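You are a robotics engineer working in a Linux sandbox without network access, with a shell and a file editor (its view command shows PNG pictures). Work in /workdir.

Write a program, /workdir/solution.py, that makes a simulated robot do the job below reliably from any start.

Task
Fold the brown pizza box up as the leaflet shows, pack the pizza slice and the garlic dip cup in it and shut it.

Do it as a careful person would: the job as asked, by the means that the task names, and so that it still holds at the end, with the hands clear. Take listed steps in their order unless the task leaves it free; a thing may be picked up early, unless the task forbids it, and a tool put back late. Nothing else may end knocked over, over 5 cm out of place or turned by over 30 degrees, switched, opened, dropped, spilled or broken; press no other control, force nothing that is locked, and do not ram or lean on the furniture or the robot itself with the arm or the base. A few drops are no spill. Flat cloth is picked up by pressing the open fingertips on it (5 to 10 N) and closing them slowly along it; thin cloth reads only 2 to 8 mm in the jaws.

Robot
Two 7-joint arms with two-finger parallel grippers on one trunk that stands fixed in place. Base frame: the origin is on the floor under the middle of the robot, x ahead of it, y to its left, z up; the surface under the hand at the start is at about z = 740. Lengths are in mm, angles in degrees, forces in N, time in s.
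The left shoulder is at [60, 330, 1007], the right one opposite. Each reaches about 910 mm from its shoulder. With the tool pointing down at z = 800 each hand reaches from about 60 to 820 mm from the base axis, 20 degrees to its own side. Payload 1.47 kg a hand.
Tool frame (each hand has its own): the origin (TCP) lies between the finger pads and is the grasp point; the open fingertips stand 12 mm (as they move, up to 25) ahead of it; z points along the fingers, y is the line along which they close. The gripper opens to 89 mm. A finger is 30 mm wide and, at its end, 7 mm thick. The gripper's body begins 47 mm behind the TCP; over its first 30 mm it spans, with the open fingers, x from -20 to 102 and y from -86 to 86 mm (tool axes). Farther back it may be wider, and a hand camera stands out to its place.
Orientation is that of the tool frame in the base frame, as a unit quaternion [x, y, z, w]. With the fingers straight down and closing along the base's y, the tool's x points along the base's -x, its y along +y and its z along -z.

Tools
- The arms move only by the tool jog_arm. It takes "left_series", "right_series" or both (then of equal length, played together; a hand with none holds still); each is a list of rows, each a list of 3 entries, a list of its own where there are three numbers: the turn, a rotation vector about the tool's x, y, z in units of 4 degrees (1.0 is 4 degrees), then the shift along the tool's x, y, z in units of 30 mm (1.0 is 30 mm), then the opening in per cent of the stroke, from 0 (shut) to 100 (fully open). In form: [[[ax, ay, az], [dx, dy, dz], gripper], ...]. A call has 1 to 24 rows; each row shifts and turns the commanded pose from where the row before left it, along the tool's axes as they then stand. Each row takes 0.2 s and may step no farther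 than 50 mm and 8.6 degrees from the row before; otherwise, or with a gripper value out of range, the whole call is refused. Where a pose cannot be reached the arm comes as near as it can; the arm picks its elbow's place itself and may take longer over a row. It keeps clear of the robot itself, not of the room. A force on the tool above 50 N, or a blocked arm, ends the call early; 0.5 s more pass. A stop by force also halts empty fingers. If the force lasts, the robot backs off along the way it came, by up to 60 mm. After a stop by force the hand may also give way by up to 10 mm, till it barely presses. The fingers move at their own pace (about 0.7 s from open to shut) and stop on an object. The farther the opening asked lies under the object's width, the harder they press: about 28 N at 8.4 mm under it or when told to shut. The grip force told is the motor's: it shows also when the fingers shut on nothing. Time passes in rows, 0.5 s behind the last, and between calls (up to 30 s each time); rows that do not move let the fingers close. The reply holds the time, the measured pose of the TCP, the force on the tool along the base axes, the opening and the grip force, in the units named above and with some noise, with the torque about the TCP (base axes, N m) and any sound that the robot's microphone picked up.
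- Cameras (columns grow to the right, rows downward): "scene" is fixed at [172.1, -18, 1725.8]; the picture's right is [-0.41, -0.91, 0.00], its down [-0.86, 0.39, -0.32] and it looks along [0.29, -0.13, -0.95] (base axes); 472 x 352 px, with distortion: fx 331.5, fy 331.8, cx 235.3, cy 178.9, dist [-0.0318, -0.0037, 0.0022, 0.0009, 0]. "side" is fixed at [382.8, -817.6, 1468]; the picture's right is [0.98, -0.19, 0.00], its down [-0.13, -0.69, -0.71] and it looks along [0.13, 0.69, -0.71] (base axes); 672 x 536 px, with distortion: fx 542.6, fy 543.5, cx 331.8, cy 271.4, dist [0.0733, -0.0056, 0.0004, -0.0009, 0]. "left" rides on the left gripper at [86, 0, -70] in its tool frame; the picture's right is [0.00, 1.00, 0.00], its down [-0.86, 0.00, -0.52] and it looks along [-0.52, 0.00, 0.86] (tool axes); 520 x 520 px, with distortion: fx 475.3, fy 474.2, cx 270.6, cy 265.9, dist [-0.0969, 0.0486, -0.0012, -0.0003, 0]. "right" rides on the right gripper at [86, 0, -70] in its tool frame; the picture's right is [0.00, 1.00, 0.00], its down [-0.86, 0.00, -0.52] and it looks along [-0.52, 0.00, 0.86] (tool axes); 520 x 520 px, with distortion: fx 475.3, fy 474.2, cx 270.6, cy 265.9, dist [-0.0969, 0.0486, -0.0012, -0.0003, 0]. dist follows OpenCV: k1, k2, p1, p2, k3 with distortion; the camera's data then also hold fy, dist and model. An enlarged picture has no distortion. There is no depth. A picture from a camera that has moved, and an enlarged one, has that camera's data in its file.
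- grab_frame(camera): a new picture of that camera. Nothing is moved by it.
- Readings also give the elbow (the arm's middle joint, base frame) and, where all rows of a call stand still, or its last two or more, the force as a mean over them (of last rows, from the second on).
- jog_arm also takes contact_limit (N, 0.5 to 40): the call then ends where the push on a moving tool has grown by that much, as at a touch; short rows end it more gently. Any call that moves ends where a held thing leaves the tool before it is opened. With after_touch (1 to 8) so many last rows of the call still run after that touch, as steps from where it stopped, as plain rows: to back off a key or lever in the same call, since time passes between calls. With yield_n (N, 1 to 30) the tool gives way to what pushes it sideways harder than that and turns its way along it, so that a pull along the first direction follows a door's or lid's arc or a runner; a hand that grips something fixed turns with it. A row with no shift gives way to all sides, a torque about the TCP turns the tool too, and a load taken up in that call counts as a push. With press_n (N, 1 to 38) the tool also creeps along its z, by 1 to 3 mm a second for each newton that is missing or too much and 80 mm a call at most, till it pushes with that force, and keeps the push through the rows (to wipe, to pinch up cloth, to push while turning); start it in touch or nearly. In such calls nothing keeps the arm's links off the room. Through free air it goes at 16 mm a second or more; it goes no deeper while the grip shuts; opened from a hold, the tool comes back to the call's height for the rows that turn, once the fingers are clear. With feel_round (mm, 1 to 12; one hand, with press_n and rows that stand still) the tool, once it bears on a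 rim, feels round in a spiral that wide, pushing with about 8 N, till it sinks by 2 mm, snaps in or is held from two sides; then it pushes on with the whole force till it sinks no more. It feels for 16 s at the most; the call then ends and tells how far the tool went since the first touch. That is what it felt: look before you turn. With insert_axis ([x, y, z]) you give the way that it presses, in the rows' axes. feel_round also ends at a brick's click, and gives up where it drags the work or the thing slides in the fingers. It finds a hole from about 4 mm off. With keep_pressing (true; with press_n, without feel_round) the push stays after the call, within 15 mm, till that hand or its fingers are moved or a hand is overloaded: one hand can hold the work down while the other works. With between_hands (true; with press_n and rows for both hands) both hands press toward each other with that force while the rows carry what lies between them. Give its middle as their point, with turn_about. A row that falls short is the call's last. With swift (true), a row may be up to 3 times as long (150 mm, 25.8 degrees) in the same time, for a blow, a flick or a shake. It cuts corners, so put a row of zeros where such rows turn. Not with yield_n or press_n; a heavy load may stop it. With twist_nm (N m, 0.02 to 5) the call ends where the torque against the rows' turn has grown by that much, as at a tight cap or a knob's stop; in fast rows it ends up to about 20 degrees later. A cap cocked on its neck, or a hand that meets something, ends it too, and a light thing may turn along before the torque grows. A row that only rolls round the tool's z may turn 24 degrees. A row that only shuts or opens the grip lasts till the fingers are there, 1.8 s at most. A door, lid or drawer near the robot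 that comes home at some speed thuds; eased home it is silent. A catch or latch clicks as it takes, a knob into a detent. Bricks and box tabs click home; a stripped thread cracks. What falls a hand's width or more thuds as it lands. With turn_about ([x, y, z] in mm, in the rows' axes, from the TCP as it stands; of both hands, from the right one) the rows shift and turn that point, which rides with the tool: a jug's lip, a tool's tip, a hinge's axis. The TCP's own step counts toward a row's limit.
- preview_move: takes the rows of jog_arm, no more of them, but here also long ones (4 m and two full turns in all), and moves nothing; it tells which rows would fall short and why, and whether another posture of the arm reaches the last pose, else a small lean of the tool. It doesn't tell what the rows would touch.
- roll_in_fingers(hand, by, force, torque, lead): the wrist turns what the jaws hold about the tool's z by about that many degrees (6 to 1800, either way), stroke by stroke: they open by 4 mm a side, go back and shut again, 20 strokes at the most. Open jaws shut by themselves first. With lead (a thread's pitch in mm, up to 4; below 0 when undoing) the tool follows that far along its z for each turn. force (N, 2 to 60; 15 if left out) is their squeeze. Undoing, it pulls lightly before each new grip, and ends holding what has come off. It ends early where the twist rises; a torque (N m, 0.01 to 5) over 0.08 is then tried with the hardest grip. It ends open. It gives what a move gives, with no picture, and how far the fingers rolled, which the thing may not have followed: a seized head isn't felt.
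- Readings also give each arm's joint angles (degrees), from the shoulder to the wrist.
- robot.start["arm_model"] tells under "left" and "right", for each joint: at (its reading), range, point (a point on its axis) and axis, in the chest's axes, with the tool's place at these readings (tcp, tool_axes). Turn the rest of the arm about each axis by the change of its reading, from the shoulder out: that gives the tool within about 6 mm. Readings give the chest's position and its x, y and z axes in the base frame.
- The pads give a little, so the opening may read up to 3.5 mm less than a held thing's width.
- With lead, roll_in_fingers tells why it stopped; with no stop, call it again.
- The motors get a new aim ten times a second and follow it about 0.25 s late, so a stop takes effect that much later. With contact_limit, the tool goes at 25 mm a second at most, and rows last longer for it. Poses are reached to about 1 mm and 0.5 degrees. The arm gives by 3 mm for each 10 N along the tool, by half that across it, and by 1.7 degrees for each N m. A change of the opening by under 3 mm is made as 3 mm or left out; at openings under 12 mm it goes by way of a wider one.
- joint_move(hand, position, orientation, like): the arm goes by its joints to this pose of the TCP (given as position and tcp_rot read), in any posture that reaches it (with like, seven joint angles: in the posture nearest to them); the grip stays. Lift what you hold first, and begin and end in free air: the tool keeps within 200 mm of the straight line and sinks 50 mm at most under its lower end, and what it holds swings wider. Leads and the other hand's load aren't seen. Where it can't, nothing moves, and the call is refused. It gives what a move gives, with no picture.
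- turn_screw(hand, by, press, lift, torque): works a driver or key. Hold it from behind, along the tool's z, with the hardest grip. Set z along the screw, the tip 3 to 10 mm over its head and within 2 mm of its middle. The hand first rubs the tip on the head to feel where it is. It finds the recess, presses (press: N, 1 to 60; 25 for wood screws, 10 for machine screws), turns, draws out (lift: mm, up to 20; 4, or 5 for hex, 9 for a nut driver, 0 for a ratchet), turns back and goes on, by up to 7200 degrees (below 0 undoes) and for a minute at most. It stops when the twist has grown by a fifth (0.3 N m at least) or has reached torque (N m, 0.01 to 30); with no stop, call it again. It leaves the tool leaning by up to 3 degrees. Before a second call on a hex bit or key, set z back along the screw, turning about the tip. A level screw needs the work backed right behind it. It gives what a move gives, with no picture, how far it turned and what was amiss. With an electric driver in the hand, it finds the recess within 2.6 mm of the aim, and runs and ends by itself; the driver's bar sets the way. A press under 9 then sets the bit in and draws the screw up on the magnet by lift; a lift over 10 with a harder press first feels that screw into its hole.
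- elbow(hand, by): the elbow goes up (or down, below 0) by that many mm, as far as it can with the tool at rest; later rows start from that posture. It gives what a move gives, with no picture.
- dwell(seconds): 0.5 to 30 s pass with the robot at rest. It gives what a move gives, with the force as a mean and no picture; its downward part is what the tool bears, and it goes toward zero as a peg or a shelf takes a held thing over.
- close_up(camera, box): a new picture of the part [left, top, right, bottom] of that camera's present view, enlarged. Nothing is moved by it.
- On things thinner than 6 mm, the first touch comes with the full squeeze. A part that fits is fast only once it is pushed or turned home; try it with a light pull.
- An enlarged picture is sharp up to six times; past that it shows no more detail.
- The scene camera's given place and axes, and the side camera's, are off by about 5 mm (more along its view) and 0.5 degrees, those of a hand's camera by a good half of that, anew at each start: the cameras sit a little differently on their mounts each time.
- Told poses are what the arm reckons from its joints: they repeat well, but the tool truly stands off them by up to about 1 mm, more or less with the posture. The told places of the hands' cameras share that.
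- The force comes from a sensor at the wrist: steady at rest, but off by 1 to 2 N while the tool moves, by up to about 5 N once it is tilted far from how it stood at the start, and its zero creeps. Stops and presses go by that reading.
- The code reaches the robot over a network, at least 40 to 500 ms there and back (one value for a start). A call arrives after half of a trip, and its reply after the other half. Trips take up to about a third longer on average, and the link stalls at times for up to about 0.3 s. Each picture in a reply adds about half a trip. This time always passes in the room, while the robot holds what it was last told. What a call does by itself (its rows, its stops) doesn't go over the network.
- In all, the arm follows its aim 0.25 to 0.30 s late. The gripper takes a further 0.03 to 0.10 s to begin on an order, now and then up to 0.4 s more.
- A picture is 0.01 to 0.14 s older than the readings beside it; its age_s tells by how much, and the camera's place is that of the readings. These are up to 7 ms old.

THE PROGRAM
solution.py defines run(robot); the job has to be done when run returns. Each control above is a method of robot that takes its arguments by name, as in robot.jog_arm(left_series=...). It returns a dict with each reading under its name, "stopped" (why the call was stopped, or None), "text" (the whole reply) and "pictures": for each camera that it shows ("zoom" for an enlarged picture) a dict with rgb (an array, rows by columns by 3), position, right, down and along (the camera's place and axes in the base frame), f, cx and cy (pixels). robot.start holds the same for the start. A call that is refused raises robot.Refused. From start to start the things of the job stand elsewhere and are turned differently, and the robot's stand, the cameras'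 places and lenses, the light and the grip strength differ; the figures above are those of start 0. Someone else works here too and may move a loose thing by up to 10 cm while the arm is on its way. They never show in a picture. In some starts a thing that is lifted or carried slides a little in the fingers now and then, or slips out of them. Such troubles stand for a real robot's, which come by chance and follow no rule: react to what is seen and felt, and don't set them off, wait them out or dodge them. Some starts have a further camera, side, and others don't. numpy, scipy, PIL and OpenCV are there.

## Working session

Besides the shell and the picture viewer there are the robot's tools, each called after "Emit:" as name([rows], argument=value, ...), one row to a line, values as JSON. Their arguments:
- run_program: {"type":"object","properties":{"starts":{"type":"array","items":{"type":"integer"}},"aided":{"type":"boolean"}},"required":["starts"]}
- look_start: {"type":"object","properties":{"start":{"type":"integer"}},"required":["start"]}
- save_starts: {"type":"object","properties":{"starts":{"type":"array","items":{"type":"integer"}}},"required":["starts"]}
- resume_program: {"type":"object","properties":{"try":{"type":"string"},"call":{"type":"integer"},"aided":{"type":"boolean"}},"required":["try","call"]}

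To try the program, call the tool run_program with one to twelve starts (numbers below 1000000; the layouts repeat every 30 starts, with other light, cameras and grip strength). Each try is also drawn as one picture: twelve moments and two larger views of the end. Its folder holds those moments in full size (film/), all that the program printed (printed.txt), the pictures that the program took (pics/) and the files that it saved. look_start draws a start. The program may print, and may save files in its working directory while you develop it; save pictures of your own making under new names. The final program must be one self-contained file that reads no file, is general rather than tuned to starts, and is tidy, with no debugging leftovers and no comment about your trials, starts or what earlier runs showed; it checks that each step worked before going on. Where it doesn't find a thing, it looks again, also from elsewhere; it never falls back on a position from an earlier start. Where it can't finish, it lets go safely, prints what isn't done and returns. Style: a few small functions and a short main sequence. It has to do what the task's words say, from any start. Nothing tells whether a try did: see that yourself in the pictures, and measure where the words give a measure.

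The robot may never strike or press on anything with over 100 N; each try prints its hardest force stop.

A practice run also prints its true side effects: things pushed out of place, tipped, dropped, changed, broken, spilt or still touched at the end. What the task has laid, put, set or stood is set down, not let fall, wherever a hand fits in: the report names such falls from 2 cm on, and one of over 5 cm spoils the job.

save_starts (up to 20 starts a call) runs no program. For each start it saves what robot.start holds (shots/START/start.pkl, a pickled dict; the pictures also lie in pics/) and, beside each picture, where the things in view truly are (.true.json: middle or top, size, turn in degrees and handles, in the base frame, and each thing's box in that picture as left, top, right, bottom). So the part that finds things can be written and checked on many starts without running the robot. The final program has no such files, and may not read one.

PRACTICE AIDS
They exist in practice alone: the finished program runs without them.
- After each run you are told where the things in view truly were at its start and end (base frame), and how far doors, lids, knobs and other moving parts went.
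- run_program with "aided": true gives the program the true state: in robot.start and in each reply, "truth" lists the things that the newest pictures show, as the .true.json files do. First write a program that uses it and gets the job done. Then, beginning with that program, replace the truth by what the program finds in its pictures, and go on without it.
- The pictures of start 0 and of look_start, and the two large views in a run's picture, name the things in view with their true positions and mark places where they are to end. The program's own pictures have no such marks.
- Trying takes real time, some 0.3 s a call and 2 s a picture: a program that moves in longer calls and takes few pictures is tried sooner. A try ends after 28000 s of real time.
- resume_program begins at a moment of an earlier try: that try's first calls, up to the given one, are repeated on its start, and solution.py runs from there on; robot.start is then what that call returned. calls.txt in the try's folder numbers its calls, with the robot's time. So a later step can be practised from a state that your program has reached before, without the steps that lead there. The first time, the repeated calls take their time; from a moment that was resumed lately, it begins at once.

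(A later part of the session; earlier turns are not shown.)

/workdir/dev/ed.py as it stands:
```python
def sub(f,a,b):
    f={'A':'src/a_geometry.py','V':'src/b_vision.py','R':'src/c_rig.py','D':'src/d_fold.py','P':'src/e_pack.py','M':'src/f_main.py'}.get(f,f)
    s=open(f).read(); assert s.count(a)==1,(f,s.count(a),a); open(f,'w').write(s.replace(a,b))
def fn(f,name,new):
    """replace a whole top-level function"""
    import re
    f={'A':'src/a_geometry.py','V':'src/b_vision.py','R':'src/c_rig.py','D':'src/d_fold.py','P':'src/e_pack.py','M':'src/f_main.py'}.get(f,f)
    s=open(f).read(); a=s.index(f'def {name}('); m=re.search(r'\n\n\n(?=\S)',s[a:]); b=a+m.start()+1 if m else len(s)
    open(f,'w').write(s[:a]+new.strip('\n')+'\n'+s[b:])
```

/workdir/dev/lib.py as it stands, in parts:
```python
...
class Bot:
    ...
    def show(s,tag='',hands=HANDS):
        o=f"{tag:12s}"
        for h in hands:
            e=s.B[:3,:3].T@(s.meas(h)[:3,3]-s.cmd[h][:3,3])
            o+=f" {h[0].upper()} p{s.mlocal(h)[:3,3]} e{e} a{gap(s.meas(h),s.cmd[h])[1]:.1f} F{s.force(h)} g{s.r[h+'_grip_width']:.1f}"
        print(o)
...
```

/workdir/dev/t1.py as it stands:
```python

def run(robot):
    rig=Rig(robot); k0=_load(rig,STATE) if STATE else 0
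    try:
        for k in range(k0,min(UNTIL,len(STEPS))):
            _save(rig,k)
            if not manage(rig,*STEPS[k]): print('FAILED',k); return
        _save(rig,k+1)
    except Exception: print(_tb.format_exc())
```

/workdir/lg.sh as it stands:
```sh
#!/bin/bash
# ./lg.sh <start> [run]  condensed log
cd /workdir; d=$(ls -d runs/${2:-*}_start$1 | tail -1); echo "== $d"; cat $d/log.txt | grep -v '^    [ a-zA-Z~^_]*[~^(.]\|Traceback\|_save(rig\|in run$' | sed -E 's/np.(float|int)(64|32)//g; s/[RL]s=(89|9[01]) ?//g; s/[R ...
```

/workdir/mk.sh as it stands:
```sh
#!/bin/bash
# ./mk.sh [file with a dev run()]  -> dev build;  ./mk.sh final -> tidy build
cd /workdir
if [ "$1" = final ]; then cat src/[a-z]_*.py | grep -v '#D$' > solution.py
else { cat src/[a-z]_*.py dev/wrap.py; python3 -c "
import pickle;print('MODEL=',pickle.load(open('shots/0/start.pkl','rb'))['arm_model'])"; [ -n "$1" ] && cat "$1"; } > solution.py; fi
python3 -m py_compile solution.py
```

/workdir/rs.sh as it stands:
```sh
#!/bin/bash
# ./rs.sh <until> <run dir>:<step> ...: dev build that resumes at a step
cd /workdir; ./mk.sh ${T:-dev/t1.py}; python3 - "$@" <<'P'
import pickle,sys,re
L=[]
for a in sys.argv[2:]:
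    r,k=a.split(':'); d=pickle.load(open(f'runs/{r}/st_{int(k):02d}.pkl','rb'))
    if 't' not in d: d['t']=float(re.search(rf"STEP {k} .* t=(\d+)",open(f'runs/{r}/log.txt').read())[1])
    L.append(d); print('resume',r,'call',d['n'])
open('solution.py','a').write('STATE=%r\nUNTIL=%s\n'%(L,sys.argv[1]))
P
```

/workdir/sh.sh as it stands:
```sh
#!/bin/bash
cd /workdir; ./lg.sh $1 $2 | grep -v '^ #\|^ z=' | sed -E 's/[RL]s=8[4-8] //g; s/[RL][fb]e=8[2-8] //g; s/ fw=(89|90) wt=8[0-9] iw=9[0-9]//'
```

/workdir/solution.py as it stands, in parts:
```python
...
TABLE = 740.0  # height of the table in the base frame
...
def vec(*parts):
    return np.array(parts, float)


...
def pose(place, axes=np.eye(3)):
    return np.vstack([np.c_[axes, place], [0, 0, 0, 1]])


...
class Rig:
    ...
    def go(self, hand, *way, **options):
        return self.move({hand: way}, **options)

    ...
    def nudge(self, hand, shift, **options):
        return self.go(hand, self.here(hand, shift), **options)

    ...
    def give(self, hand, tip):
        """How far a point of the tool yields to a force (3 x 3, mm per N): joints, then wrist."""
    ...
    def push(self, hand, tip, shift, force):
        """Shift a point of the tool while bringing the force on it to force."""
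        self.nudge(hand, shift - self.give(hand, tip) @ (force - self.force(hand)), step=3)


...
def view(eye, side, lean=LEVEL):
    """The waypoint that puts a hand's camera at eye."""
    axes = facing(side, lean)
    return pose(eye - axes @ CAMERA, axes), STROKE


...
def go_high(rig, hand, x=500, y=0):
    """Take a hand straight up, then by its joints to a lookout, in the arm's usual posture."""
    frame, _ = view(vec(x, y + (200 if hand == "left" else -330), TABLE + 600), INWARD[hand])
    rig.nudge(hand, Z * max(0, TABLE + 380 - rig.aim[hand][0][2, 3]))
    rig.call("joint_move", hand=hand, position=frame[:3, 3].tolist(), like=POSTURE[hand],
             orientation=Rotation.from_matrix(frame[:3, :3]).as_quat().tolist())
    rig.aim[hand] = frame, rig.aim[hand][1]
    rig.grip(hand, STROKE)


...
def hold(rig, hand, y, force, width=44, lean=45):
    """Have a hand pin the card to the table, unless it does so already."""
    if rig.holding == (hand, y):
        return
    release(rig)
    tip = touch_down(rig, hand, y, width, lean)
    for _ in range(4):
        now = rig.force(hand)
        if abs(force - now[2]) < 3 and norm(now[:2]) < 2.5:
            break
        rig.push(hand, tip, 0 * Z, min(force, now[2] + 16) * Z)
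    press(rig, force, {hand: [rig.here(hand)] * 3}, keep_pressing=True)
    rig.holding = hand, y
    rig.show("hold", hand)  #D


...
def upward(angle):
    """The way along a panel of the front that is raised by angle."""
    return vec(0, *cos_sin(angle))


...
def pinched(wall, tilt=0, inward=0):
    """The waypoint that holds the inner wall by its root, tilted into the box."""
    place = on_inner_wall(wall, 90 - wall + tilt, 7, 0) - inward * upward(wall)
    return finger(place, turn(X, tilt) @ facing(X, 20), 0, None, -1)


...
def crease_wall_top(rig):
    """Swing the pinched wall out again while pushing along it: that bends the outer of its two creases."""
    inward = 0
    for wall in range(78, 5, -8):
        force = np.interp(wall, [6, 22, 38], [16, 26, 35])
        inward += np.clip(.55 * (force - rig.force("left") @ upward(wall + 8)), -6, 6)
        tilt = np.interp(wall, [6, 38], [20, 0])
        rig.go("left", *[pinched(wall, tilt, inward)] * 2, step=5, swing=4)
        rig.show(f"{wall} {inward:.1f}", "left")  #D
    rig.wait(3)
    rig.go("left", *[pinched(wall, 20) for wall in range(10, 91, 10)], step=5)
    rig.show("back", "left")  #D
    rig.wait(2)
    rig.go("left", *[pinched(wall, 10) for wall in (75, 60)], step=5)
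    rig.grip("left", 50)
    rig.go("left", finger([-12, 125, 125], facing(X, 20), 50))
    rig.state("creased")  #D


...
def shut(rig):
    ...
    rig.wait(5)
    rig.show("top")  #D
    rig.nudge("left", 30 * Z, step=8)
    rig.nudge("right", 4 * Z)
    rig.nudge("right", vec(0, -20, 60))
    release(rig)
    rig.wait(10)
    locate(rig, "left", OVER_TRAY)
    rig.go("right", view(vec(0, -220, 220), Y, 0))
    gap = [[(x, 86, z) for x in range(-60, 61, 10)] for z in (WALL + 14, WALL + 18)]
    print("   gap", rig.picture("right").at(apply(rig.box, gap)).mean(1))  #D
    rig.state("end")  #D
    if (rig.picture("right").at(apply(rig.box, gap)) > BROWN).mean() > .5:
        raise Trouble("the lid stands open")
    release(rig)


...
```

Emit:
run_program(starts=[0,7,16,28], aided=true)

```text
start 0: the program ran to its end; ended at 435 s after 258 calls; force stops 0; side effects: none; picture: runs/063_start0/film.png
truly, at the start (base frame, mm): brown pizza box middle [490.0, -152.0, 741.0], turned 144.0 degrees; pizza slice middle [671.0, 59.0, 750.0], turned -93.0 degrees; brown pizza box inside top [489.0, -154.0, 743.0], turned 144.0 degrees; garlic dip cup middle [447.0, 171.0, 752.0], turned -176.0 degrees; brown pizza box back wall middle [423.0, -246.0, 741.0], turned to -0.0 degrees (shut 90.0, open 0.0); brown pizza box right front ear middle [469.0, 8.0, 741.0], turned to -0.0 degrees (shut 90.0, open 0.0); brown pizza box right back ear middle [333.0, -181.0, 741.0], turned to 0.0 degrees (shut 90.0, open 0.0); brown pizza box right side middle [400.0, -88.0, 741.0], turned to 0.0 degrees (shut 90.0, open 0.0); brown pizza box left back ear middle [513.0, -310.0, 741.0], turned to 0.0 degrees (shut 90.0, open 0.0); brown pizza box left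 side middle [580.0, -217.0, 741.0], turned to 0.0 degrees (shut 90.0, open 0.0); brown pizza box lid middle [359.0, -336.0, 741.0], turned to 0.0 degrees (shut 90.0, open 0.0); brown pizza box front wall middle [558.0, -58.0, 741.0], turned to -0.0 degrees (shut 90.0, open 0.0); brown pizza box right lid wing middle [275.0, -280.0, 741.0], turned to 0.0 degrees (shut 90.0, open 0.0); brown pizza box inner wall middle [589.0, -14.0, 741.0], turned to 0.0 degrees (shut 90.0, open 0.0); brown pizza box wall top middle [574.0, -36.0, 741.0], turned to -0.0 degrees (shut 90.0, open 0.0); brown pizza box left lid wing middle [438.0, -397.0, 741.0], turned to 0.0 degrees (shut 90.0, open 0.0)
truly, at the end (base frame, mm): brown pizza box middle [476.0, -152.0, 741.0], turned 179.0 degrees; pizza slice middle [671.0, 59.0, 750.0], turned -93.0 degrees; brown pizza box inside top [476.0, -154.0, 743.0], turned 179.0 degrees; garlic dip cup middle [447.0, 171.0, 752.0], turned -176.0 degrees; brown pizza box wall top middle [478.0, -64.0, 790.0], turned to 80.8 degrees (shut 90.0, open 0.0); brown pizza box right side middle [390.0, -150.0, 766.0], turned to 89.9 degrees (shut 90.0, open 0.0); brown pizza box right back ear middle [375.0, -262.0, 765.0], turned to -27.7 degrees (shut 90.0, open 0.0); brown pizza box back wall middle [474.0, -268.0, 742.0], turned to 0.0 degrees (shut 90.0, open 0.0); brown pizza box left back ear middle [567.0, -268.0, 765.0], turned to -11.7 degrees (shut 90.0, open 0.0); brown pizza box inner wall middle [478.0, -67.0, 767.0], turned to 98.2 degrees (shut 90.0, open 0.0); brown pizza box left side middle [563.0, -154.0, 766.0], turned to 88.8 degrees (shut 90.0, open 0.0); brown pizza box front wall middle [478.0, -60.0, 766.0], turned to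 89.5 degrees (shut 90.0, open 0.0); brown pizza box right front ear middle [421.0, -63.0, 766.0], turned to 89.6 degrees (shut 90.0, open 0.0); brown pizza box left front ear middle [536.0, -65.0, 766.0], turned to 89.6 degrees (shut 90.0, open 0.0); brown pizza box lid middle [472.0, -378.0, 742.0], turned to -0.1 degrees (shut 90.0, open 0.0); brown pizza box right lid wing middle [371.0, -380.0, 742.0], turned to 0.2 degrees (shut 90.0, open 0.0)
truly, parts that move: brown pizza box back wall turns from 90 (shut) to 0 (open) degrees: -0 at the start, -0 to 0.5 on the way, 0 at the end; brown pizza box right front ear turns from 90 (shut) to 0 (open) degrees: -0 at the start, -56.1 to 145.7 on the way, 89.6 at the end; brown pizza box right back ear turns from 90 (shut) to 0 (open) degrees: 0 at the start, -56.1 to 0.1 on the way, -27.7 at the end; brown pizza box right side turns from 90 (shut) to 0 (open) degrees: 0 at the start, 0 to 154 on the way, 89.9 at the end; brown pizza box left back ear turns from 90 (shut) to 0 (open) degrees: 0 at the start, -27.9 to 0.2 on the way, -11.7 at the end; brown pizza box left side turns from 90 (shut) to 0 (open) degrees: 0 at the start, 0 to 146.7 on the way, 88.8 at the end; brown pizza box lid turns from 90 (shut) to 0 (open) degrees: 0 at the start, -0.6 to 0 on the way, -0.1 at the end; brown pizza box front wall turns from 90 (shut) to 0 (open) degrees: -0 at the start, -0.1 to 90.6 on the way, 89.5 at the end

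start 7: the program ran to its end; ended at 399 s after 232 calls; force stops 0; side effects: none; picture: runs/063_start7/film.png
truly, at the start (base frame, mm): brown pizza box middle [405.0, 31.0, 741.0], turned -154.0 degrees; pizza slice middle [632.0, 328.0, 750.0], turned -101.0 degrees; brown pizza box inside top [406.0, 29.0, 743.0], turned -154.0 degrees; garlic dip cup middle [461.0, 267.0, 752.0], turned -85.0 degrees; brown pizza box back wall middle [455.0, -74.0, 741.0], turned to -0.0 degrees (shut 90.0, open 0.0); brown pizza box left back ear middle [554.0, -26.0, 741.0], turned to 0.0 degrees (shut 90.0, open 0.0); brown pizza box left side middle [505.0, 78.0, 741.0], turned to 0.0 degrees (shut 90.0, open 0.0); brown pizza box right back ear middle [355.0, -121.0, 741.0], turned to 0.0 degrees (shut 90.0, open 0.0); brown pizza box lid middle [503.0, -174.0, 741.0], turned to 0.0 degrees (shut 90.0, open 0.0); brown pizza box right side middle [305.0, -17.0, 741.0], turned to 0.0 degrees (shut 90.0, open 0.0); brown pizza box left lid wing middle [595.0, -133.0, 741.0], turned to 0.0 degrees (shut 90.0, open 0.0); brown pizza box front wall middle [355.0, 135.0, 741.0], turned to -0.0 degrees (shut 90.0, open 0.0); pizza box leaflet middle [741.0, -91.0, 873.0], turned -74.0 degrees; brown pizza box right lid wing middle [413.0, -220.0, 741.0], turned to 0.0 degrees (shut 90.0, open 0.0); brown pizza box left front ear middle [454.0, 184.0, 741.0], turned to -0.0 degrees (shut 90.0, open 0.0); brown pizza box wall top middle [343.0, 160.0, 741.0], turned to -0.0 degrees (shut 90.0, open 0.0)
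truly, at the end (base frame, mm): brown pizza box middle [435.0, -117.0, 741.0], turned -176.0 degrees; pizza slice middle [632.0, 328.0, 750.0], turned -101.0 degrees; brown pizza box inside top [435.0, -118.0, 743.0], turned -176.0 degrees; garlic dip cup middle [461.0, 267.0, 752.0], turned -85.0 degrees; brown pizza box left back ear middle [535.0, -225.0, 765.0], turned to -12.0 degrees (shut 90.0, open 0.0); brown pizza box back wall middle [443.0, -232.0, 741.0], turned to 0.0 degrees (shut 90.0, open 0.0); brown pizza box right side middle [348.0, -123.0, 766.0], turned to 90.0 degrees (shut 90.0, open 0.0); brown pizza box left side middle [521.0, -111.0, 766.0], turned to 89.1 degrees (shut 90.0, open 0.0); brown pizza box right back ear middle [341.0, -234.0, 765.0], turned to -34.0 degrees (shut 90.0, open 0.0); brown pizza box wall top middle [428.0, -28.0, 790.0], turned to 80.6 degrees (shut 90.0, open 0.0); brown pizza box inner wall middle [429.0, -32.0, 767.0], turned to 98.4 degrees (shut 90.0, open 0.0); brown pizza box front wall middle [428.0, -25.0, 766.0], turned to 89.5 degrees (shut 90.0, open 0.0); brown pizza box left front ear middle [486.0, -24.0, 766.0], turned to 89.6 degrees (shut 90.0, open 0.0); brown pizza box right front ear middle [371.0, -33.0, 766.0], turned to 89.6 degrees (shut 90.0, open 0.0); brown pizza box lid middle [451.0, -342.0, 741.0], turned to -0.0 degrees (shut 90.0, open 0.0); brown pizza box right lid wing middle [350.0, -353.0, 742.0], turned to 0.5 degrees (shut 90.0, open 0.0)
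truly, parts that move: brown pizza box back wall turns from 90 (shut) to 0 (open) degrees: -0 at the start, -0 to 0.5 on the way, 0 at the end; brown pizza box left back ear turns from 90 (shut) to 0 (open) degrees: 0 at the start, -27.9 to 0.1 on the way, -12 at the end; brown pizza box left side turns from 90 (shut) to 0 (open) degrees: 0 at the start, 0 to 146.7 on the way, 89.1 at the end; brown pizza box right back ear turns from 90 (shut) to 0 (open) degrees: 0 at the start, -65.9 to 0.2 on the way, -34 at the end; brown pizza box lid turns from 90 (shut) to 0 (open) degrees: 0 at the start, -0.6 to 0 on the way, -0 at the end; brown pizza box right side turns from 90 (shut) to 0 (open) degrees: 0 at the start, 0 to 157 on the way, 90 at the end; brown pizza box left lid wing turns from 90 (shut) to 0 (open) degrees: 0 at the start, 0 to 0.4 on the way, 0.3 at the end; brown pizza box front wall turns from 90 (shut) to 0 (open) degrees: -0 at the start, -0.1 to 90.6 on the way, 89.5 at the end

start 16: the program ran to its end; ended at 808 s after 385 calls; force stops 2, the hardest at 50 N; side effects: none; picture: runs/063_start16/film.png
truly, at the start (base frame, mm): brown pizza box middle [379.0, -266.0, 741.0], turned -158.0 degrees; pizza slice middle [502.0, 76.0, 750.0], turned 127.0 degrees; brown pizza box inside top [380.0, -268.0, 743.0], turned -158.0 degrees; garlic dip cup middle [334.0, 21.0, 752.0], turned 114.0 degrees; brown pizza box back wall middle [422.0, -374.0, 741.0], turned to -0.0 degrees (shut 90.0, open 0.0); brown pizza box left back ear middle [524.0, -333.0, 741.0], turned to 0.0 degrees (shut 90.0, open 0.0); brown pizza box left side middle [482.0, -226.0, 741.0], turned to 0.0 degrees (shut 90.0, open 0.0); brown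 pizza box right back ear middle [319.0, -414.0, 741.0], turned to 0.0 degrees (shut 90.0, open 0.0); brown pizza box right side middle [277.0, -307.0, 741.0], turned to 0.0 degrees (shut 90.0, open 0.0); brown pizza box lid middle [462.0, -477.0, 741.0], turned to 0.0 degrees (shut 90.0, open 0.0); brown pizza box front wall middle [337.0, -159.0, 741.0], turned to -0.0 degrees (shut 90.0, open 0.0); brown pizza box left lid wing middle [557.0, -443.0, 741.0], turned to 0.0 degrees (shut 90.0, open 0.0); brown pizza box left front ear middle [439.0, -117.0, 741.0], turned to -0.0 degrees (shut 90.0, open 0.0); brown pizza box wall top middle [327.0, -133.0, 741.0], turned to -0.0 degrees (shut 90.0, open 0.0); brown pizza box right lid wing middle [370.0, -517.0, 741.0], turned to 0.0 degrees (shut 90.0, open 0.0); brown pizza box right front ear middle [234.0, -198.0, 741.0], turned to -0.0 degrees (shut 90.0, open 0.0)
truly, at the end (base frame, mm): brown pizza box middle [445.0, -235.0, 741.0], turned -175.0 degrees; pizza slice middle [502.0, 76.0, 750.0], turned 127.0 degrees; brown pizza box inside top [445.0, -237.0, 743.0], turned -175.0 degrees; garlic dip cup middle [334.0, 21.0, 752.0], turned 114.0 degrees; brown pizza box inner wall middle [432.0, -96.0, 799.0], turned to 1.3 degrees (shut 90.0, open 0.0); brown pizza box back wall middle [456.0, -350.0, 742.0], turned to 0.0 degrees (shut 90.0, open 0.0); brown pizza box left back ear middle [550.0, -340.0, 765.0], turned to -11.6 degrees (shut 90.0, open 0.0); brown pizza box right side middle [357.0, -243.0, 766.0], turned to 86.5 degrees (shut 90.0, open 0.0); brown pizza box right back ear middle [354.0, -355.0, 765.0], turned to -31.9 degrees (shut 90.0, open 0.0); brown pizza box left side middle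 [534.0, -227.0, 766.0], turned to 83.8 degrees (shut 90.0, open 0.0); brown pizza box wall top middle [432.0, -104.0, 774.0], turned to 33.9 degrees (shut 90.0, open 0.0); brown pizza box front wall middle [434.0, -125.0, 756.0], turned to 36.8 degrees (shut 90.0, open 0.0); brown pizza box right front ear middle [377.0, -149.0, 767.0], turned to 83.2 degrees (shut 90.0, open 0.0); brown pizza box left front ear middle [496.0, -139.0, 769.0], turned to 84.1 degrees (shut 90.0, open 0.0); brown pizza box lid middle [466.0, -460.0, 742.0], turned to -0.0 degrees (shut 90.0, open 0.0); brown pizza box right lid wing middle [366.0, -473.0, 742.0], turned to 0.2 degrees (shut 90.0, open 0.0)
truly, parts that move: brown pizza box back wall turns from 90 (shut) to 0 (open) degrees: -0 at the start, -0 to 0.3 on the way, 0 at the end; brown pizza box left back ear turns from 90 (shut) to 0 (open) degrees: 0 at the start, -27.9 to 0.1 on the way, -11.6 at the end; brown pizza box left side turns from 90 (shut) to 0 (open) degrees: 0 at the start, 0 to 146.6 on the way, 83.8 at the end; brown pizza box right back ear turns from 90 (shut) to 0 (open) degrees: 0 at the start, -61.5 to 0.1 on the way, -31.9 at the end; brown pizza box right side turns from 90 (shut) to 0 (open) degrees: 0 at the start, 0 to 155.6 on the way, 86.5 at the end; brown pizza box lid turns from 90 (shut) to 0 (open) degrees: 0 at the start, -0.4 to 0 on the way, -0 at the end; brown pizza box front wall turns from 90 (shut) to 0 (open) degrees: -0 at the start, -0.1 to 87.1 on the way, 36.8 at the end; brown pizza box left lid wing turns from 90 (shut) to 0 (open) degrees: 0 at the start, 0 to 0.4 on the way, 0.2 at the end

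start 28: the program ran to its end; ended at 866 s after 481 calls; force stops 0; side effects: none; picture: runs/063_start28/film.png
truly, at the start (base frame, mm): brown pizza box middle [488.0, 40.0, 741.0], turned 175.0 degrees; pizza slice middle [776.0, 80.0, 750.0], turned -74.0 degrees; brown pizza box inside top [488.0, 38.0, 743.0], turned 175.0 degrees; garlic dip cup middle [593.0, 333.0, 752.0], turned -110.0 degrees; brown pizza box lid middle [467.0, -185.0, 741.0], turned to 0.0 degrees (shut 90.0, open 0.0); brown pizza box back wall middle [478.0, -75.0, 741.0], turned to -0.0 degrees (shut 90.0, open 0.0); brown pizza box right lid wing middle [366.0, -179.0, 741.0], turned to 0.0 degrees (shut 90.0, open 0.0); brown pizza box right back ear middle [368.0, -64.0, 741.0], turned to 0.0 degrees (shut 90.0, open 0.0); brown pizza box left lid wing middle [567.0, -198.0, 741.0], turned to 0.0 degrees (shut 90.0, open 0.0); brown pizza box right front ear middle [390.0, 167.0, 741.0], turned to -0.0 degrees (shut 90.0, open 0.0); brown pizza box left back ear middle [588.0, -85.0, 741.0], turned to 0.0 degrees (shut 90.0, open 0.0); brown pizza box lid flap middle [457.0, -291.0, 741.0], turned to 0.0 degrees (shut 90.0, open 0.0); brown pizza box inner wall middle [505.0, 209.0, 741.0], turned to 0.0 degrees (shut 90.0, open 0.0); brown pizza box wall top middle [502.0, 183.0, 741.0], turned to -0.0 degrees (shut 90.0, open 0.0); brown pizza box front wall middle [499.0, 155.0, 741.0], turned to -0.0 degrees (shut 90.0, open 0.0); brown pizza box right side middle [378.0, 51.0, 741.0], turned to 0.0 degrees (shut 90.0, open 0.0)
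truly, at the end (base frame, mm): brown pizza box middle [522.0, -129.0, 741.0], turned -179.0 degrees; pizza slice middle [488.0, -136.0, 753.0], turned -180.0 degrees; brown pizza box inside top [522.0, -131.0, 743.0], turned -179.0 degrees; garlic dip cup middle [560.0, -135.0, 755.0], turned -90.0 degrees; brown pizza box wall top middle [520.0, -40.0, 790.0], turned to 81.2 degrees (shut 90.0, open 0.0); brown pizza box front wall middle [520.0, -37.0, 766.0], turned to 89.5 degrees (shut 90.0, open 0.0); brown pizza box inner wall middle [520.0, -44.0, 767.0], turned to 97.8 degrees (shut 90.0, open 0.0); brown pizza box lid flap middle [520.0, -49.0, 763.0], turned to 85.1 degrees (shut 90.0, open 0.0); brown pizza box right front ear middle [463.0, -42.0, 766.0], turned to 89.6 degrees (shut 90.0, open 0.0); brown pizza box left front ear middle [578.0, -39.0, 766.0], turned to 89.6 degrees (shut 90.0, open 0.0); brown pizza box lid middle [522.0, -136.0, 786.0], turned to 94.7 degrees (shut 90.0, open 0.0); brown pizza box right side middle [435.0, -131.0, 766.0], turned to 90.0 degrees (shut 90.0, open 0.0); brown pizza box right lid wing middle [441.0, -135.0, 767.0], turned to 92.9 degrees (shut 90.0, open 0.0); brown pizza box left side middle [609.0, -127.0, 766.0], turned to 89.8 degrees (shut 90.0, open 0.0); brown pizza box left lid wing middle [603.0, -132.0, 767.0], turned to 93.3 degrees (shut 90.0, open 0.0); brown pizza box back wall middle [524.0, -221.0, 766.0], turned to 87.5 degrees (shut 90.0, open 0.0)
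truly, parts that move: brown pizza box lid turns from 90 (shut) to 0 (open) degrees: 0 at the start, -0.6 to 94.7 on the way, 94.7 at the end; brown pizza box back wall turns from 90 (shut) to 0 (open) degrees: -0 at the start, -0.2 to 90.5 on the way, 87.5 at the end; brown pizza box right lid wing turns from 90 (shut) to 0 (open) degrees: 0 at the start, 0 to 158.6 on the way, 92.9 at the end; brown pizza box right back ear turns from 90 (shut) to 0 (open) degrees: 0 at the start, -48.8 to 150.1 on the way, 89.4 at the end; brown pizza box left lid wing turns from 90 (shut) to 0 (open) degrees: 0 at the start, 0 to 159.5 on the way, 93.3 at the end; brown pizza box right front ear turns from 90 (shut) to 0 (open) degrees: -0 at the start, -48.9 to 145.4 on the way, 89.6 at the end; brown pizza box left back ear turns from 90 (shut) to 0 (open) degrees: 0 at the start, -27.9 to 150.9 on the way, 89.4 at the end; brown pizza box lid flap turns from 90 (shut) to 0 (open) degrees: 0 at the start, 0 to 115.3 on the way, 85.1 at the end
```

```bash
cd /workdir; for s in 0 7; do ./sh.sh $s | sed -n '/STEP 8/,$p' | head -24; done; ./sh.sh 16 | sed -n '/STEP 6/,$p' | head -60; ./sh.sh 28 | grep -a "STEP\|: \|TROUB\|MISS\|gap\|seen"
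```

```text
STEP 8 make room for the lid #240 t=411 at [476.8 -153.5] -1
 >> left hand out of reach, approached as far as the arm can: row 2 (row 2: joint 6 at its end (1 is at the shoulder); short by 6.0 mm and 0.0 degrees)
make room for the lid: the left arm does not reach
TROUBLE #244 t=417 box[-0.8 1.4] yaw0.2 | 
 >> left hand out of reach, approached as far as the arm can: row 1 (row 1: joint 6 at its end (1 is at the shoulder); short by 34.0 mm and 0.0 degrees)
make room for the lid: the left arm does not reach
TROUBLE #249 t=424 box[-0.8 1.4] yaw0.2 | 
 >> left hand out of reach, approached as far as the arm can: row 1 (row 1: joint 6 at its end (1 is at the shoulder); short by 34.0 mm and 0.0 degrees)
make room for the lid: the left arm does not reach
TROUBLE #254 t=430 box[-0.8 1.4] yaw0.2 | 
FAILED 8
STEP 8 make room for the lid #214 t=375 at [435.8 -117.4] 4
 >> left hand out of reach, approached as far as the arm can: row 5 (row 5: joint 6 at its end (1 is at the shoulder); short by 9.0 mm and 0.0 degrees)
make room for the lid: the left arm does not reach
TROUBLE #218 t=381 box[-0.8 0.5] yaw0.2 | 
 >> left hand out of reach, approached as far as the arm can: row 1 (row 1: joint 5, 6 at its end (1 is at the shoulder); short by 19.0 mm and 0.0 degrees)
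make room for the lid: the left arm does not reach
TROUBLE #223 t=388 box[-0.8 0.5] yaw0.2 | 
 >> left hand out of reach, approached as far as the arm can: row 1 (row 1: joint 5, 6 at its end (1 is at the shoulder); short by 17.0 mm and 0.0 degrees)
make room for the lid: the left arm does not reach
TROUBLE #228 t=394 box[-0.8 0.5] yaw0.2 | 
FAILED 8
STEP 6 front wall #305 t=636 at [444.9 -232.7] 5
locate 78 #307 t=640 box[-1.3 0.9] yaw-0.3 | 
 lift z0=-0.0 at=-0.4 F0=[-0.1 -0.5 0.8] F=[-0.4 13. 4.]
released #318 t=663 box[-0.5 -1.2] yaw-0.3 | wt=11 iw=2 
edge L p[-2.6 146. 20.3] F[-0.1 -0.1 0.7] g88.9 | wt=11 iw=3 
hook L p[-1.6 116.5 54.4] e[1. 1.8 -0.2] F[-0.8 3.5 2.6] g88.9 | fw=5 wt=47 iw=16 
hooked L p[-6.4 133.6 54.6] e[-0. 0.6 -0.2] F[-0.2 1.6 0.5] g30.4 | fw=9 wt=59 iw=13 
pinched L p[-6.2 140.6 47.] e[-0. -1.8 3.6] F[-1.7 0.9 5.7] g3.0 | wt=76 iw=14 
up L p[-6. 91.8 95.] e[0.2 0.3 4.2] F[-0. 2.8 5.6] g3.0 | fw=87 wt=12 iw=-8 
78 6.0 L p[-6.2 98.8 94.1] e[0.1 -2.3 10.3] F[-1.6 3.9 13.8] g3.0 | fw=79 wt=18 iw=-7 
70 12.0 L p[-6.1 102.4 93.] e[0.1 -3. 16.6] F[-4.1 7.2 23.5] g3.0 | fw=74 wt=23 iw=-7 
62 17.7 L p[-5.3 104.6 88.] e[0.9 -3.3 18.9] F[-5.3 9.3 26.4] g3.0 | fw=72 wt=28 iw=-9 
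54 21.8 L p[-4.3 108.5 80.8] e[2. -1.1 17.4] F[-4.3 11.5 26.7] g2.7 | fw=66 wt=33 iw=-9 
46 25.4 L p[-3.6 109.4 75.6] e[2.6 -0.5 17.2] F[-3.5 12.5 26.6] g3.0 | fw=65 wt=32 iw=-7 
 stopped: stopped in row 2 (left hand): the force on the tool passed its limit at 50 N (the readings are from after the 
front wall: stopped in row 2 (left hand): the force on the tool passed its limit at 50 N (the readings are from after the stop); the commanded pose is now the measured one
TROUBLE #330 t=689 box[-0.6 -2.2] yaw-0.3 | fw=66 wt=26 iw=-2 
survey 62 #343 t=714 box[-0.7 2.3] yaw-0.1 | 
hold R p[-0.5 -67.6 28.4] F[-0.2 1. 34.6] g46.7 | fw=47 wt=34 iw=1 
locate 10 #353 t=739 box[-0.7 1.8] yaw-0.0 | fw=47 wt=34 iw=1 
RESIST L p[-2.5 154.8 42.9] F[-0.6 0.7 3.5] g88.9 | fw=31 wt=55 iw=6 
front wall: something resists the left hand
TROUBLE #355 t=743 box[-0.7 1.8] yaw-0.0 | fw=31 wt=55 iw=6 
survey 40 #368 t=768 box[-0.1 2.] yaw-0.2 | 
hold R p[-0.4 -66.5 29.1] F[-0.2 1.1 32.4] g46.4 | fw=40 wt=34 iw=1 
locate 11 #378 t=792 box[-0.6 1.7] yaw-0.0 | fw=40 wt=34 iw=1 
RESIST L p[-3.2 155.7 43.2] F[-0.3 0.7 3.2] g88.9 | fw=32 wt=44 iw=3 
front wall: something resists the left hand
TROUBLE #380 t=797 box[-0.6 1.7] yaw-0.0 | fw=32 wt=44 iw=3 
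FAILED 6
STEP 0 make room #0 t=0 at [450. -115.] 0
STEP 1 calibrate the cameras #59 t=95 at [522.7 -123.] -0
calib 651 {'left': array([2. , -1.2, 0.8, 0.2, 0. , -0.]), 'right': array([-0.3, -0.2, -3.7, -0.2, -0.1, -0.1])} #68 t=109 box[1.1 -0.1] yaw-0.3 | 
STEP 2 near side wall #68 t=109 at [520.9 -125.9] 0
STEP 3 far side wall #102 t=170 at [524.2 -126.6] 1
STEP 4 near front ear #128 t=213 at [520.8 -126.8] 0
STEP 5 far front ear #147 t=249 at [521.3 -126.1] 0
STEP 6 front wall #155 t=267 at [521.4 -126.1] 0
STEP 7 inner wall #190 t=332 at [521.5 -126.] 0
 >> heard: click, click
STEP 8 make room for the lid #214 t=367 at [521.6 -130.8] 1
STEP 9 near back ear #225 t=384 at [522.4 -129.4] 1
STEP 10 far back ear #241 t=420 at [522.8 -130.4] 1
STEP 11 near wing #249 t=440 at [522.6 -130.5] 1
 stopped: stopped in row 2 (left hand): the arm was blocked; the commanded pose is now the measured one
near wing: stopped in row 2 (left hand): the arm was blocked; the commanded pose is now the measured one
TROUBLE #259 t=460 box[0.5 0.4] yaw-0.2 | 
 stopped: stopped in row 2 (left hand): the arm was blocked; the commanded pose is now the measured one
near wing: stopped in row 2 (left hand): the arm was blocked; the commanded pose is now the measured one
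TROUBLE #278 t=498 box[0.7 -1.5] yaw0.2 | 
STEP 12 far wing #324 t=573 at [520. -129.8] 1
STEP 13 lid flap #351 t=614 at [517.5 -130.2] 1
MISSED 3 #377 t=657 box[2.4 -0.1] yaw-0.7 | Rw=93 Lw=94 fl=67
STEP 14 back wall #377 t=657 at [517.6 -130.] 1
STEP 15 pack the slice #403 t=726 at [519.2 -130.] 1
 seen 0 
 seen 267 [-32.1 -0.1 22.6]
STEP 16 pack the cup #427 t=766 at [520.9 -129.8] 1
 seen 0 
 seen 410 [37.9 -6.2 26.6]
STEP 17 shut the lid #449 t=804 at [520.8 -129.8] 1
 gap [nan nan]
STEP 18 #481 t=866 at [520.7 -128.9] 1
```

```bash
cd /workdir; ./lg.sh 28 | sed -n '/STEP 11/,/STEP 12/p' | cut -c1-150 | head -24; awk '$1>=254 && $1<=257 || $1>=297 && $1<=301' runs/063_start28/q.txt | cut -c1-230; sed -n '254,258p' runs/063_start28/calls.txt | cut -c1-100
```

```text
STEP 11 near wing #249 t=440 at [522.6 -130.5] 1
 stopped: stopped in row 2 (left hand): the arm was blocked; the commanded pose is now the measured one
near wing: stopped in row 2 (left hand): the arm was blocked; the commanded pose is now the measured one
TROUBLE #259 t=460 box[0.5 0.4] yaw-0.2 | fw=90 wt=81 iw=98 Rbe=85 
survey 132 #271 t=480 box[0.8 -0.5] yaw0.2 | 
 stopped: stopped in row 2 (left hand): the arm was blocked; the commanded pose is now the measured one
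near wing: stopped in row 2 (left hand): the arm was blocked; the commanded pose is now the measured one
TROUBLE #278 t=498 box[0.7 -1.5] yaw0.2 | fw=90 wt=81 iw=98 Rbe=85 
survey 134 #290 t=515 box[0.6 -0.9] yaw-0.3 | 
hold L p[-1.1 -173.6 29.8] F[-0.4 -0.1 31.7] g38.5 | fw=90 wt=81 iw=98 Rbe=85 
locate 30 #300 t=535 box[0.5 -0.5] yaw-0.6 | fw=90 wt=81 iw=98 Rbe=85 
 standing 46
 lift z0=-0.0 at=-2.4 F0=[1.7 -0.1 0.] F=[-12.3 -0.5 2.9]
 z=5.6 F=[-9.3 0.5 -2.4] fw=90 wt=81 iw=98 Rbe=85 Rw=8
 z=10.9 F=[-10.4 -0.8 -2.8] fw=90 wt=81 iw=98 Rbe=85 Rw=16
 z=16.1 F=[-11.1 -0.8 -1.4] fw=90 wt=81 iw=98 Rbe=85 Rw=24
 z=21.4 F=[-11.5 0.8 0.8] fw=90 wt=81 iw=98 Rbe=85 Rw=33
released #311 t=550 box[0.5 0.5] yaw0.4 | fw=90 wt=81 iw=98 Rbe=85 Rw=11
edge R p[-73.3 -237. 22.9] F[1.6 -0.4 -0.1] g88.8 | fw=90 wt=81 iw=98 Rbe=85 Rw=12
hook R p[-51.1 -236.9 50.8] e[-3.1 0.1 0.5] F[-5.9 0.7 5.1] g89.2 | fw=90 wt=81 iw=98 Rbe=85 Rw=66
 141 R p[-12.8 -237. 44.8] e[0.4 0.2 1.5] F[0.5 0.6 5.2] g88.8 | fw=90 wt=81 iw=98 Rbe=85 Rw=133
 147 R p[-10.3 -236.8 42.6] e[0.9 0.4 1.9] F[0.4 0.5 4.7] g88.8 | fw=90 wt=81 iw=98 Rbe=85 Rw=139
 153 R p[-8.3 -237.1 40.2] e[1.1 0.1 2.3] F[1. 1.1 4.6] g88.8 | fw=90 wt=81 iw=98 Rbe=85 Rw=145
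 159 R p[-6.8 -236.9 36.9] e[1.1 0.4 2.1] F[1.9 0.8 5.] g89.2 | fw=90 wt=81 iw=98 Rbe=85 Rw=152
254 jog_arm [54.6, 55.9, -8.2, 67.3, 59.9, 35.5, -80.9] [17.7, 33.4, -65.1, 92.9, 49.3, 99.5, -145.1] [525.8, -303.3, 833.2] [0.667, -0.653, 0.257, 0.25] [530.6, -497.9, 965.8] [0.674, 0.689, 0.187, -0.191]
255 jog_arm [53.0, 61.9, -5.0, 65.0, 61.8, 32.1, -85.1] [17.7, 33.4, -65.1, 92.9, 49.3, 99.5, -145.1] [525.5, -303.0, 777.8] [0.667, -0.653, 0.257, 0.25] [530.6, -498.0, 965.8] [0.674, 0.689, 0.187, -0.191]
256 jog_arm [54.0, 62.9, -6.8, 64.3, 64.1, 32.7, -86.0] [17.7, 33.4, -65.1, 92.9, 49.3, 99.5, -145.1] [525.5, -303.1, 771.2] [0.667, -0.653, 0.257, 0.251] [530.5, -498.0, 965.8] [0.674, 0.689, 0.187, -0.191]
257 jog_arm [53.3, 62.5, -5.3, 65.2, 65.4, 31.3, -88.5] [17.7, 33.4, -65.1, 92.9, 49.3, 99.5, -145.1] [525.3, -302.3, 770.3] [0.663, -0.652, 0.266, 0.254] [530.2, -498.0, 966.0] [0.674, 0.689, 0.187, -0.191]
297 jog_arm [46.7, 61.6, 7.0, 68.1, 56.9, 25.0, -88.8] [17.8, 29.0, -62.9, 96.4, 46.0, 96.2, -143.4] [518.3, -303.7, 769.9] [0.657, -0.651, 0.275, 0.262] [519.3, -497.4, 966.0] [0.68, 0.683, 0.189, -0.189]
298 jog_arm [46.7, 61.6, 7.1, 68.2, 57.0, 25.0, -88.8] [17.8, 29.0, -62.9, 96.4, 46.0, 96.2, -143.4] [518.2, -303.7, 769.8] [0.658, -0.651, 0.276, 0.261] [519.3, -497.4, 966.0] [0.68, 0.683, 0.189, -0.189]
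299 jog_arm [46.7, 61.6, 7.0, 68.2, 56.9, 24.9, -88.8] [21.0, 28.4, -62.1, 102.1, 46.7, 90.9, -143.8] [518.2, -303.7, 769.8] [0.657, -0.651, 0.276, 0.261] [519.5, -477.5, 935.9] [0.68, 0.683, 0.189, -0.189]
300 grab_frame [46.7, 61.6, 7.0, 68.2, 56.9, 24.9, -88.8] [21.0, 28.4, -62.1, 102.1, 46.7, 90.9, -143.8] [518.2, -303.7, 769.8] [0.657, -0.651, 0.276, 0.261] [519.5, -477.5, 935.9] [0.68, 0.683, 0.189, -0.189]
301 jog_arm [46.9, 61.6, 6.8, 68.1, 56.7, 25.1, -88.5] [29.3, 26.8, -57.1, 132.5, 61.2, 75.8, -160.7] [518.0, -303.9, 769.8] [0.657, -0.653, 0.274, 0.259] [435.5, -368.4, 795.2] [0.653, 0.667, 0.262, -0.244]
254 450.2 s jog_arm
255 453.0 s jog_arm
256 454.5 s jog_arm
257 456.4 s jog_arm
258 458.2 s jog_arm
```

```bash
cd /workdir; awk '$1==258 || $1>=275 && $1<=277 || $1>=294 && $1<=296' runs/063_start28/q.txt | cut -d']' -f1,3,4; sed -n '/def give/,/^$/p' src/c_rig.py | head -3; grep -a -i "block" -r dev/*.py | head -3; grep -a -l "blocked" runs/*/log.txt runs/*/printed.txt 2>/dev/null
```

```text
258 jog_arm [52.6, 62.2, -3.8, 66.1, 66.8, 30.0, -90.9] [524.5, -302.5, 769.9] [0.661, -0.649, 0.275, 0.257
275 jog_arm [47.8, 62.2, 4.4, 66.0, 52.7, 28.1, -82.8] [522.5, -303.4, 771.0] [0.666, -0.654, 0.256, 0.252
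276 jog_arm [47.1, 61.9, 5.8, 66.9, 53.7, 26.7, -84.7] [521.8, -302.6, 770.5] [0.663, -0.652, 0.263, 0.255
277 jog_arm [46.1, 61.7, 7.5, 67.9, 54.9, 25.0, -87.0] [521.1, -302.2, 770.0] [0.661, -0.649, 0.272, 0.259
294 jog_arm [48.6, 62.1, 3.4, 65.9, 54.2, 28.5, -83.7] [519.7, -304.7, 770.9] [0.663, -0.656, 0.256, 0.254
295 jog_arm [47.7, 61.8, 5.0, 67.0, 55.4, 27.0, -86.1] [519.1, -304.2, 770.4] [0.66, -0.654, 0.265, 0.257
296 jog_arm [46.9, 61.6, 6.7, 67.9, 56.7, 25.4, -88.4] [518.4, -303.8, 770.0] [0.658, -0.652, 0.274, 0.261
    def give(self, hand, tip):
        """How far a point of the tool yields to a force (3 x 3, mm per N): joints, then wrist."""
        model, chain, levers = self.robot.start["arm_model"][hand], np.eye(4), []
runs/063_start28/log.txt
```

```bash
cd /workdir; python3 - <<'E'
import sys; sys.path.insert(0,'dev')
from ed import *
sub('R','''    rig.nudge(hand, Z * max(0, TABLE + 380 - rig.aim[hand][0][2, 3]))
''','''    with suppress(Trouble):  # as high as the wrist allows
        rig.nudge(hand, Z * max(0, TABLE + 380 - rig.aim[hand][0][2, 3]))
''')
sub('R','''    for _ in range(4):
        now = rig.force(hand)
        if abs(force - now[2]) < 3 and norm(now[:2]) < 2.5:
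            break
        rig.push(hand, tip, 0 * Z, min(force, now[2] + 16) * Z)
''','''    first = min(force, 18 / norm(rig.give(hand, tip) @ Z))  # an arm that lags farther counts as blocked
    for _ in range(4):
        now = rig.force(hand)
        if abs(first - now[2]) < 3 and norm(now[:2]) < 2.5:
            break
        rig.push(hand, tip, 0 * Z, min(first, now[2] + 16) * Z)
        rig.show(f"push {first:.0f} {rig.give(hand, tip) @ Z * 10}", hand)  #D
''')
sub('D','''        inward += np.clip(.55 * (force - rig.force("left") @ upward(wall + 8)), -6, 6)
        tilt = np.interp(wall, [6, 38], [20, 0])
        rig.go("left", *[pinched(wall, tilt, inward)] * 2, step=5, swing=4)
''','''        inward += np.clip(.3 * (last - rig.force("left") @ upward(wall + 8)), -3, 3)
        frame, _ = pinched(wall, np.interp(wall, [6, 38], [20, 0]), inward)
        lag = rig.give("left", vec(-15, 0, 24)) @ upward(wall) * force
        rig.go("left", *[(pose(-lag) @ frame, 0)] * 2, step=5, swing=4)
        last = force
''')
sub('D','''    inward = 0
    for wall in range(78, 5, -8):
        force = np.interp(wall, [6, 22, 38], [16, 26, 35])
''','''    inward, last = 0, 0
    for wall in range(78, 5, -8):
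        force = np.interp(wall, [6, 22, 38, 62, 78], [16, 26, 33, 28, 14])
''')
sub('P','view(vec(0, -220, 220), Y, 0)','view(vec(0, -150, 250), Y, 65)')
E
./rs.sh 12 063_start28:11; sed -i 's/^UNTIL=12/UNTIL=12/' solution.py
```

```text
resume 063_start28 call 249
```

Emit:
resume_program(try="063_start28", call=249, aided=true)

```text
start 28: the program ran to its end; ended at 502 s after 39 calls; force stops 0; side effects: lunch box lid is still touched; picture: runs/064_start28/film.png
truly, at the start (base frame, mm): brown pizza box middle [488.0, 40.0, 741.0], turned 175.0 degrees; pizza slice middle [776.0, 80.0, 750.0], turned -74.0 degrees; brown pizza box inside top [488.0, 38.0, 743.0], turned 175.0 degrees; garlic dip cup middle [593.0, 333.0, 752.0], turned -110.0 degrees; brown pizza box lid middle [467.0, -185.0, 741.0], turned to 0.0 degrees (shut 90.0, open 0.0); brown pizza box back wall middle [478.0, -75.0, 741.0], turned to -0.0 degrees (shut 90.0, open 0.0); brown pizza box right lid wing middle [366.0, -179.0, 741.0], turned to 0.0 degrees (shut 90.0, open 0.0); brown pizza box right back ear middle [368.0, -64.0, 741.0], turned to 0.0 degrees (shut 90.0, open 0.0); brown pizza box left lid wing middle [567.0, -198.0, 741.0], turned to 0.0 degrees (shut 90.0, open 0.0); brown pizza box right front ear middle [390.0, 167.0, 741.0], turned to -0.0 degrees (shut 90.0, open 0.0); brown pizza box left back ear middle [588.0, -85.0, 741.0], turned to 0.0 degrees (shut 90.0, open 0.0); brown pizza box lid flap middle [457.0, -291.0, 741.0], turned to 0.0 degrees (shut 90.0, open 0.0); brown pizza box inner wall middle [505.0, 209.0, 741.0], turned to 0.0 degrees (shut 90.0, open 0.0); brown pizza box wall top middle [502.0, 183.0, 741.0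], turned to -0.0 degrees (shut 90.0, open 0.0); brown pizza box front wall middle [499.0, 155.0, 741.0], turned to -0.0 degrees (shut 90.0, open 0.0); brown pizza box right side middle [378.0, 51.0, 741.0], turned to 0.0 degrees (shut 90.0, open 0.0)
truly, at the end (base frame, mm): brown pizza box middle [526.0, -132.0, 742.0], turned -177.0 degrees; pizza slice middle [776.0, 80.0, 750.0], turned -74.0 degrees; brown pizza box inside top [526.0, -134.0, 743.0], turned -177.0 degrees; garlic dip cup middle [593.0, 333.0, 752.0], turned -110.0 degrees; brown pizza box lid middle [536.0, -358.0, 741.0], turned to 0.2 degrees (shut 90.0, open 0.0); brown pizza box back wall middle [531.0, -248.0, 741.0], turned to -0.2 degrees (shut 90.0, open 0.0); brown pizza box right lid wing middle [454.0, -365.0, 760.0], turned to 88.8 degrees (shut 90.0, open 0.0); brown pizza box right back ear middle [471.0, -225.0, 765.0], turned to 85.2 degrees (shut 90.0, open 0.0); brown pizza box left back ear middle [590.0, -219.0, 766.0], turned to 86.6 degrees (shut 90.0, open 0.0); brown pizza box left lid wing middle [637.0, -356.0, 742.0], turned to 0.3 degrees (shut 90.0, open 0.0); brown pizza box lid flap middle [541.0, -464.0, 742.0], turned to 0.2 degrees (shut 90.0, open 0.0); brown pizza box right side middle [439.0, -136.0, 766.0], turned to 90.2 degrees (shut 90.0, open 0.0); brown pizza box left side middle [612.0, -128.0, 766.0], turned to 90.0 degrees (shut 90.0, open 0.0); brown pizza box inner wall middle [522.0, -47.0, 767.0], turned to 98.0 degrees (shut 90.0, open 0.0); brown pizza box wall top middle [522.0, -44.0, 790.0], turned to 81.0 degrees (shut 90.0, open 0.0); brown pizza box front wall middle [521.0, -40.0, 766.0], turned to 89.5 degrees (shut 90.0, open 0.0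)
truly, parts that move: brown pizza box lid turns from 90 (shut) to 0 (open) degrees: 0 at the start, -0.6 to 0.2 on the way, 0.2 at the end; brown pizza box back wall turns from 90 (shut) to 0 (open) degrees: -0 at the start, -0.2 to 0.5 on the way, -0.2 at the end; brown pizza box right lid wing turns from 90 (shut) to 0 (open) degrees: 0 at the start, 0 to 151.8 on the way, 88.8 at the end; brown pizza box right back ear turns from 90 (shut) to 0 (open) degrees: 0 at the start, -48.8 to 150.1 on the way, 85.2 at the end; brown pizza box left lid wing turns from 90 (shut) to 0 (open) degrees: 0 at the start, 0 to 0.3 on the way, 0.3 at the end; brown pizza box right front ear turns from 90 (shut) to 0 (open) degrees: -0 at the start, -48.9 to 145.4 on the way, 89.6 at the end; brown pizza box left back ear turns from 90 (shut) to 0 (open) degrees: 0 at the start, -27.9 to 150.9 on the way, 86.6 at the end; brown pizza box lid flap turns from 90 (shut) to 0 (open) degrees: 0 at the start, 0 to 0.3 on the way, 0.2 at the end
```

```bash
cd /workdir; ./sh.sh 28 | head -8; ./rs.sh 8 063_start16:6
```

```text
== runs/064_start28
STEP 11 near wing #249 t=440 at [522.6 -130.5] 1
push 17 [2.3 -2.5 10.1] L p[-0.3 -172.8 30.4] e[2.1 -4.1 15.3] F[1.4 -0.4 12.9] g36.5 | 
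push 17 [2.3 -2.5 10.1] L p[-0.2 -172.7 30.3] e[2.1 -5.2 18.8] F[-0.9 1.8 17.7] g36.8 | 
hold L p[-0. -172.9 29.7] F[-4.9 7.7 30.5] g38.8 | 
locate 28 #261 t=459 box[1.8 -1.1] yaw-0.4 | 
 standing 48
 lift z0=0.1 at=-9.2 F0=[2. -0.5 0.] F=[-11.5 -1.1 1.9]
resume 063_start16 call 305
```

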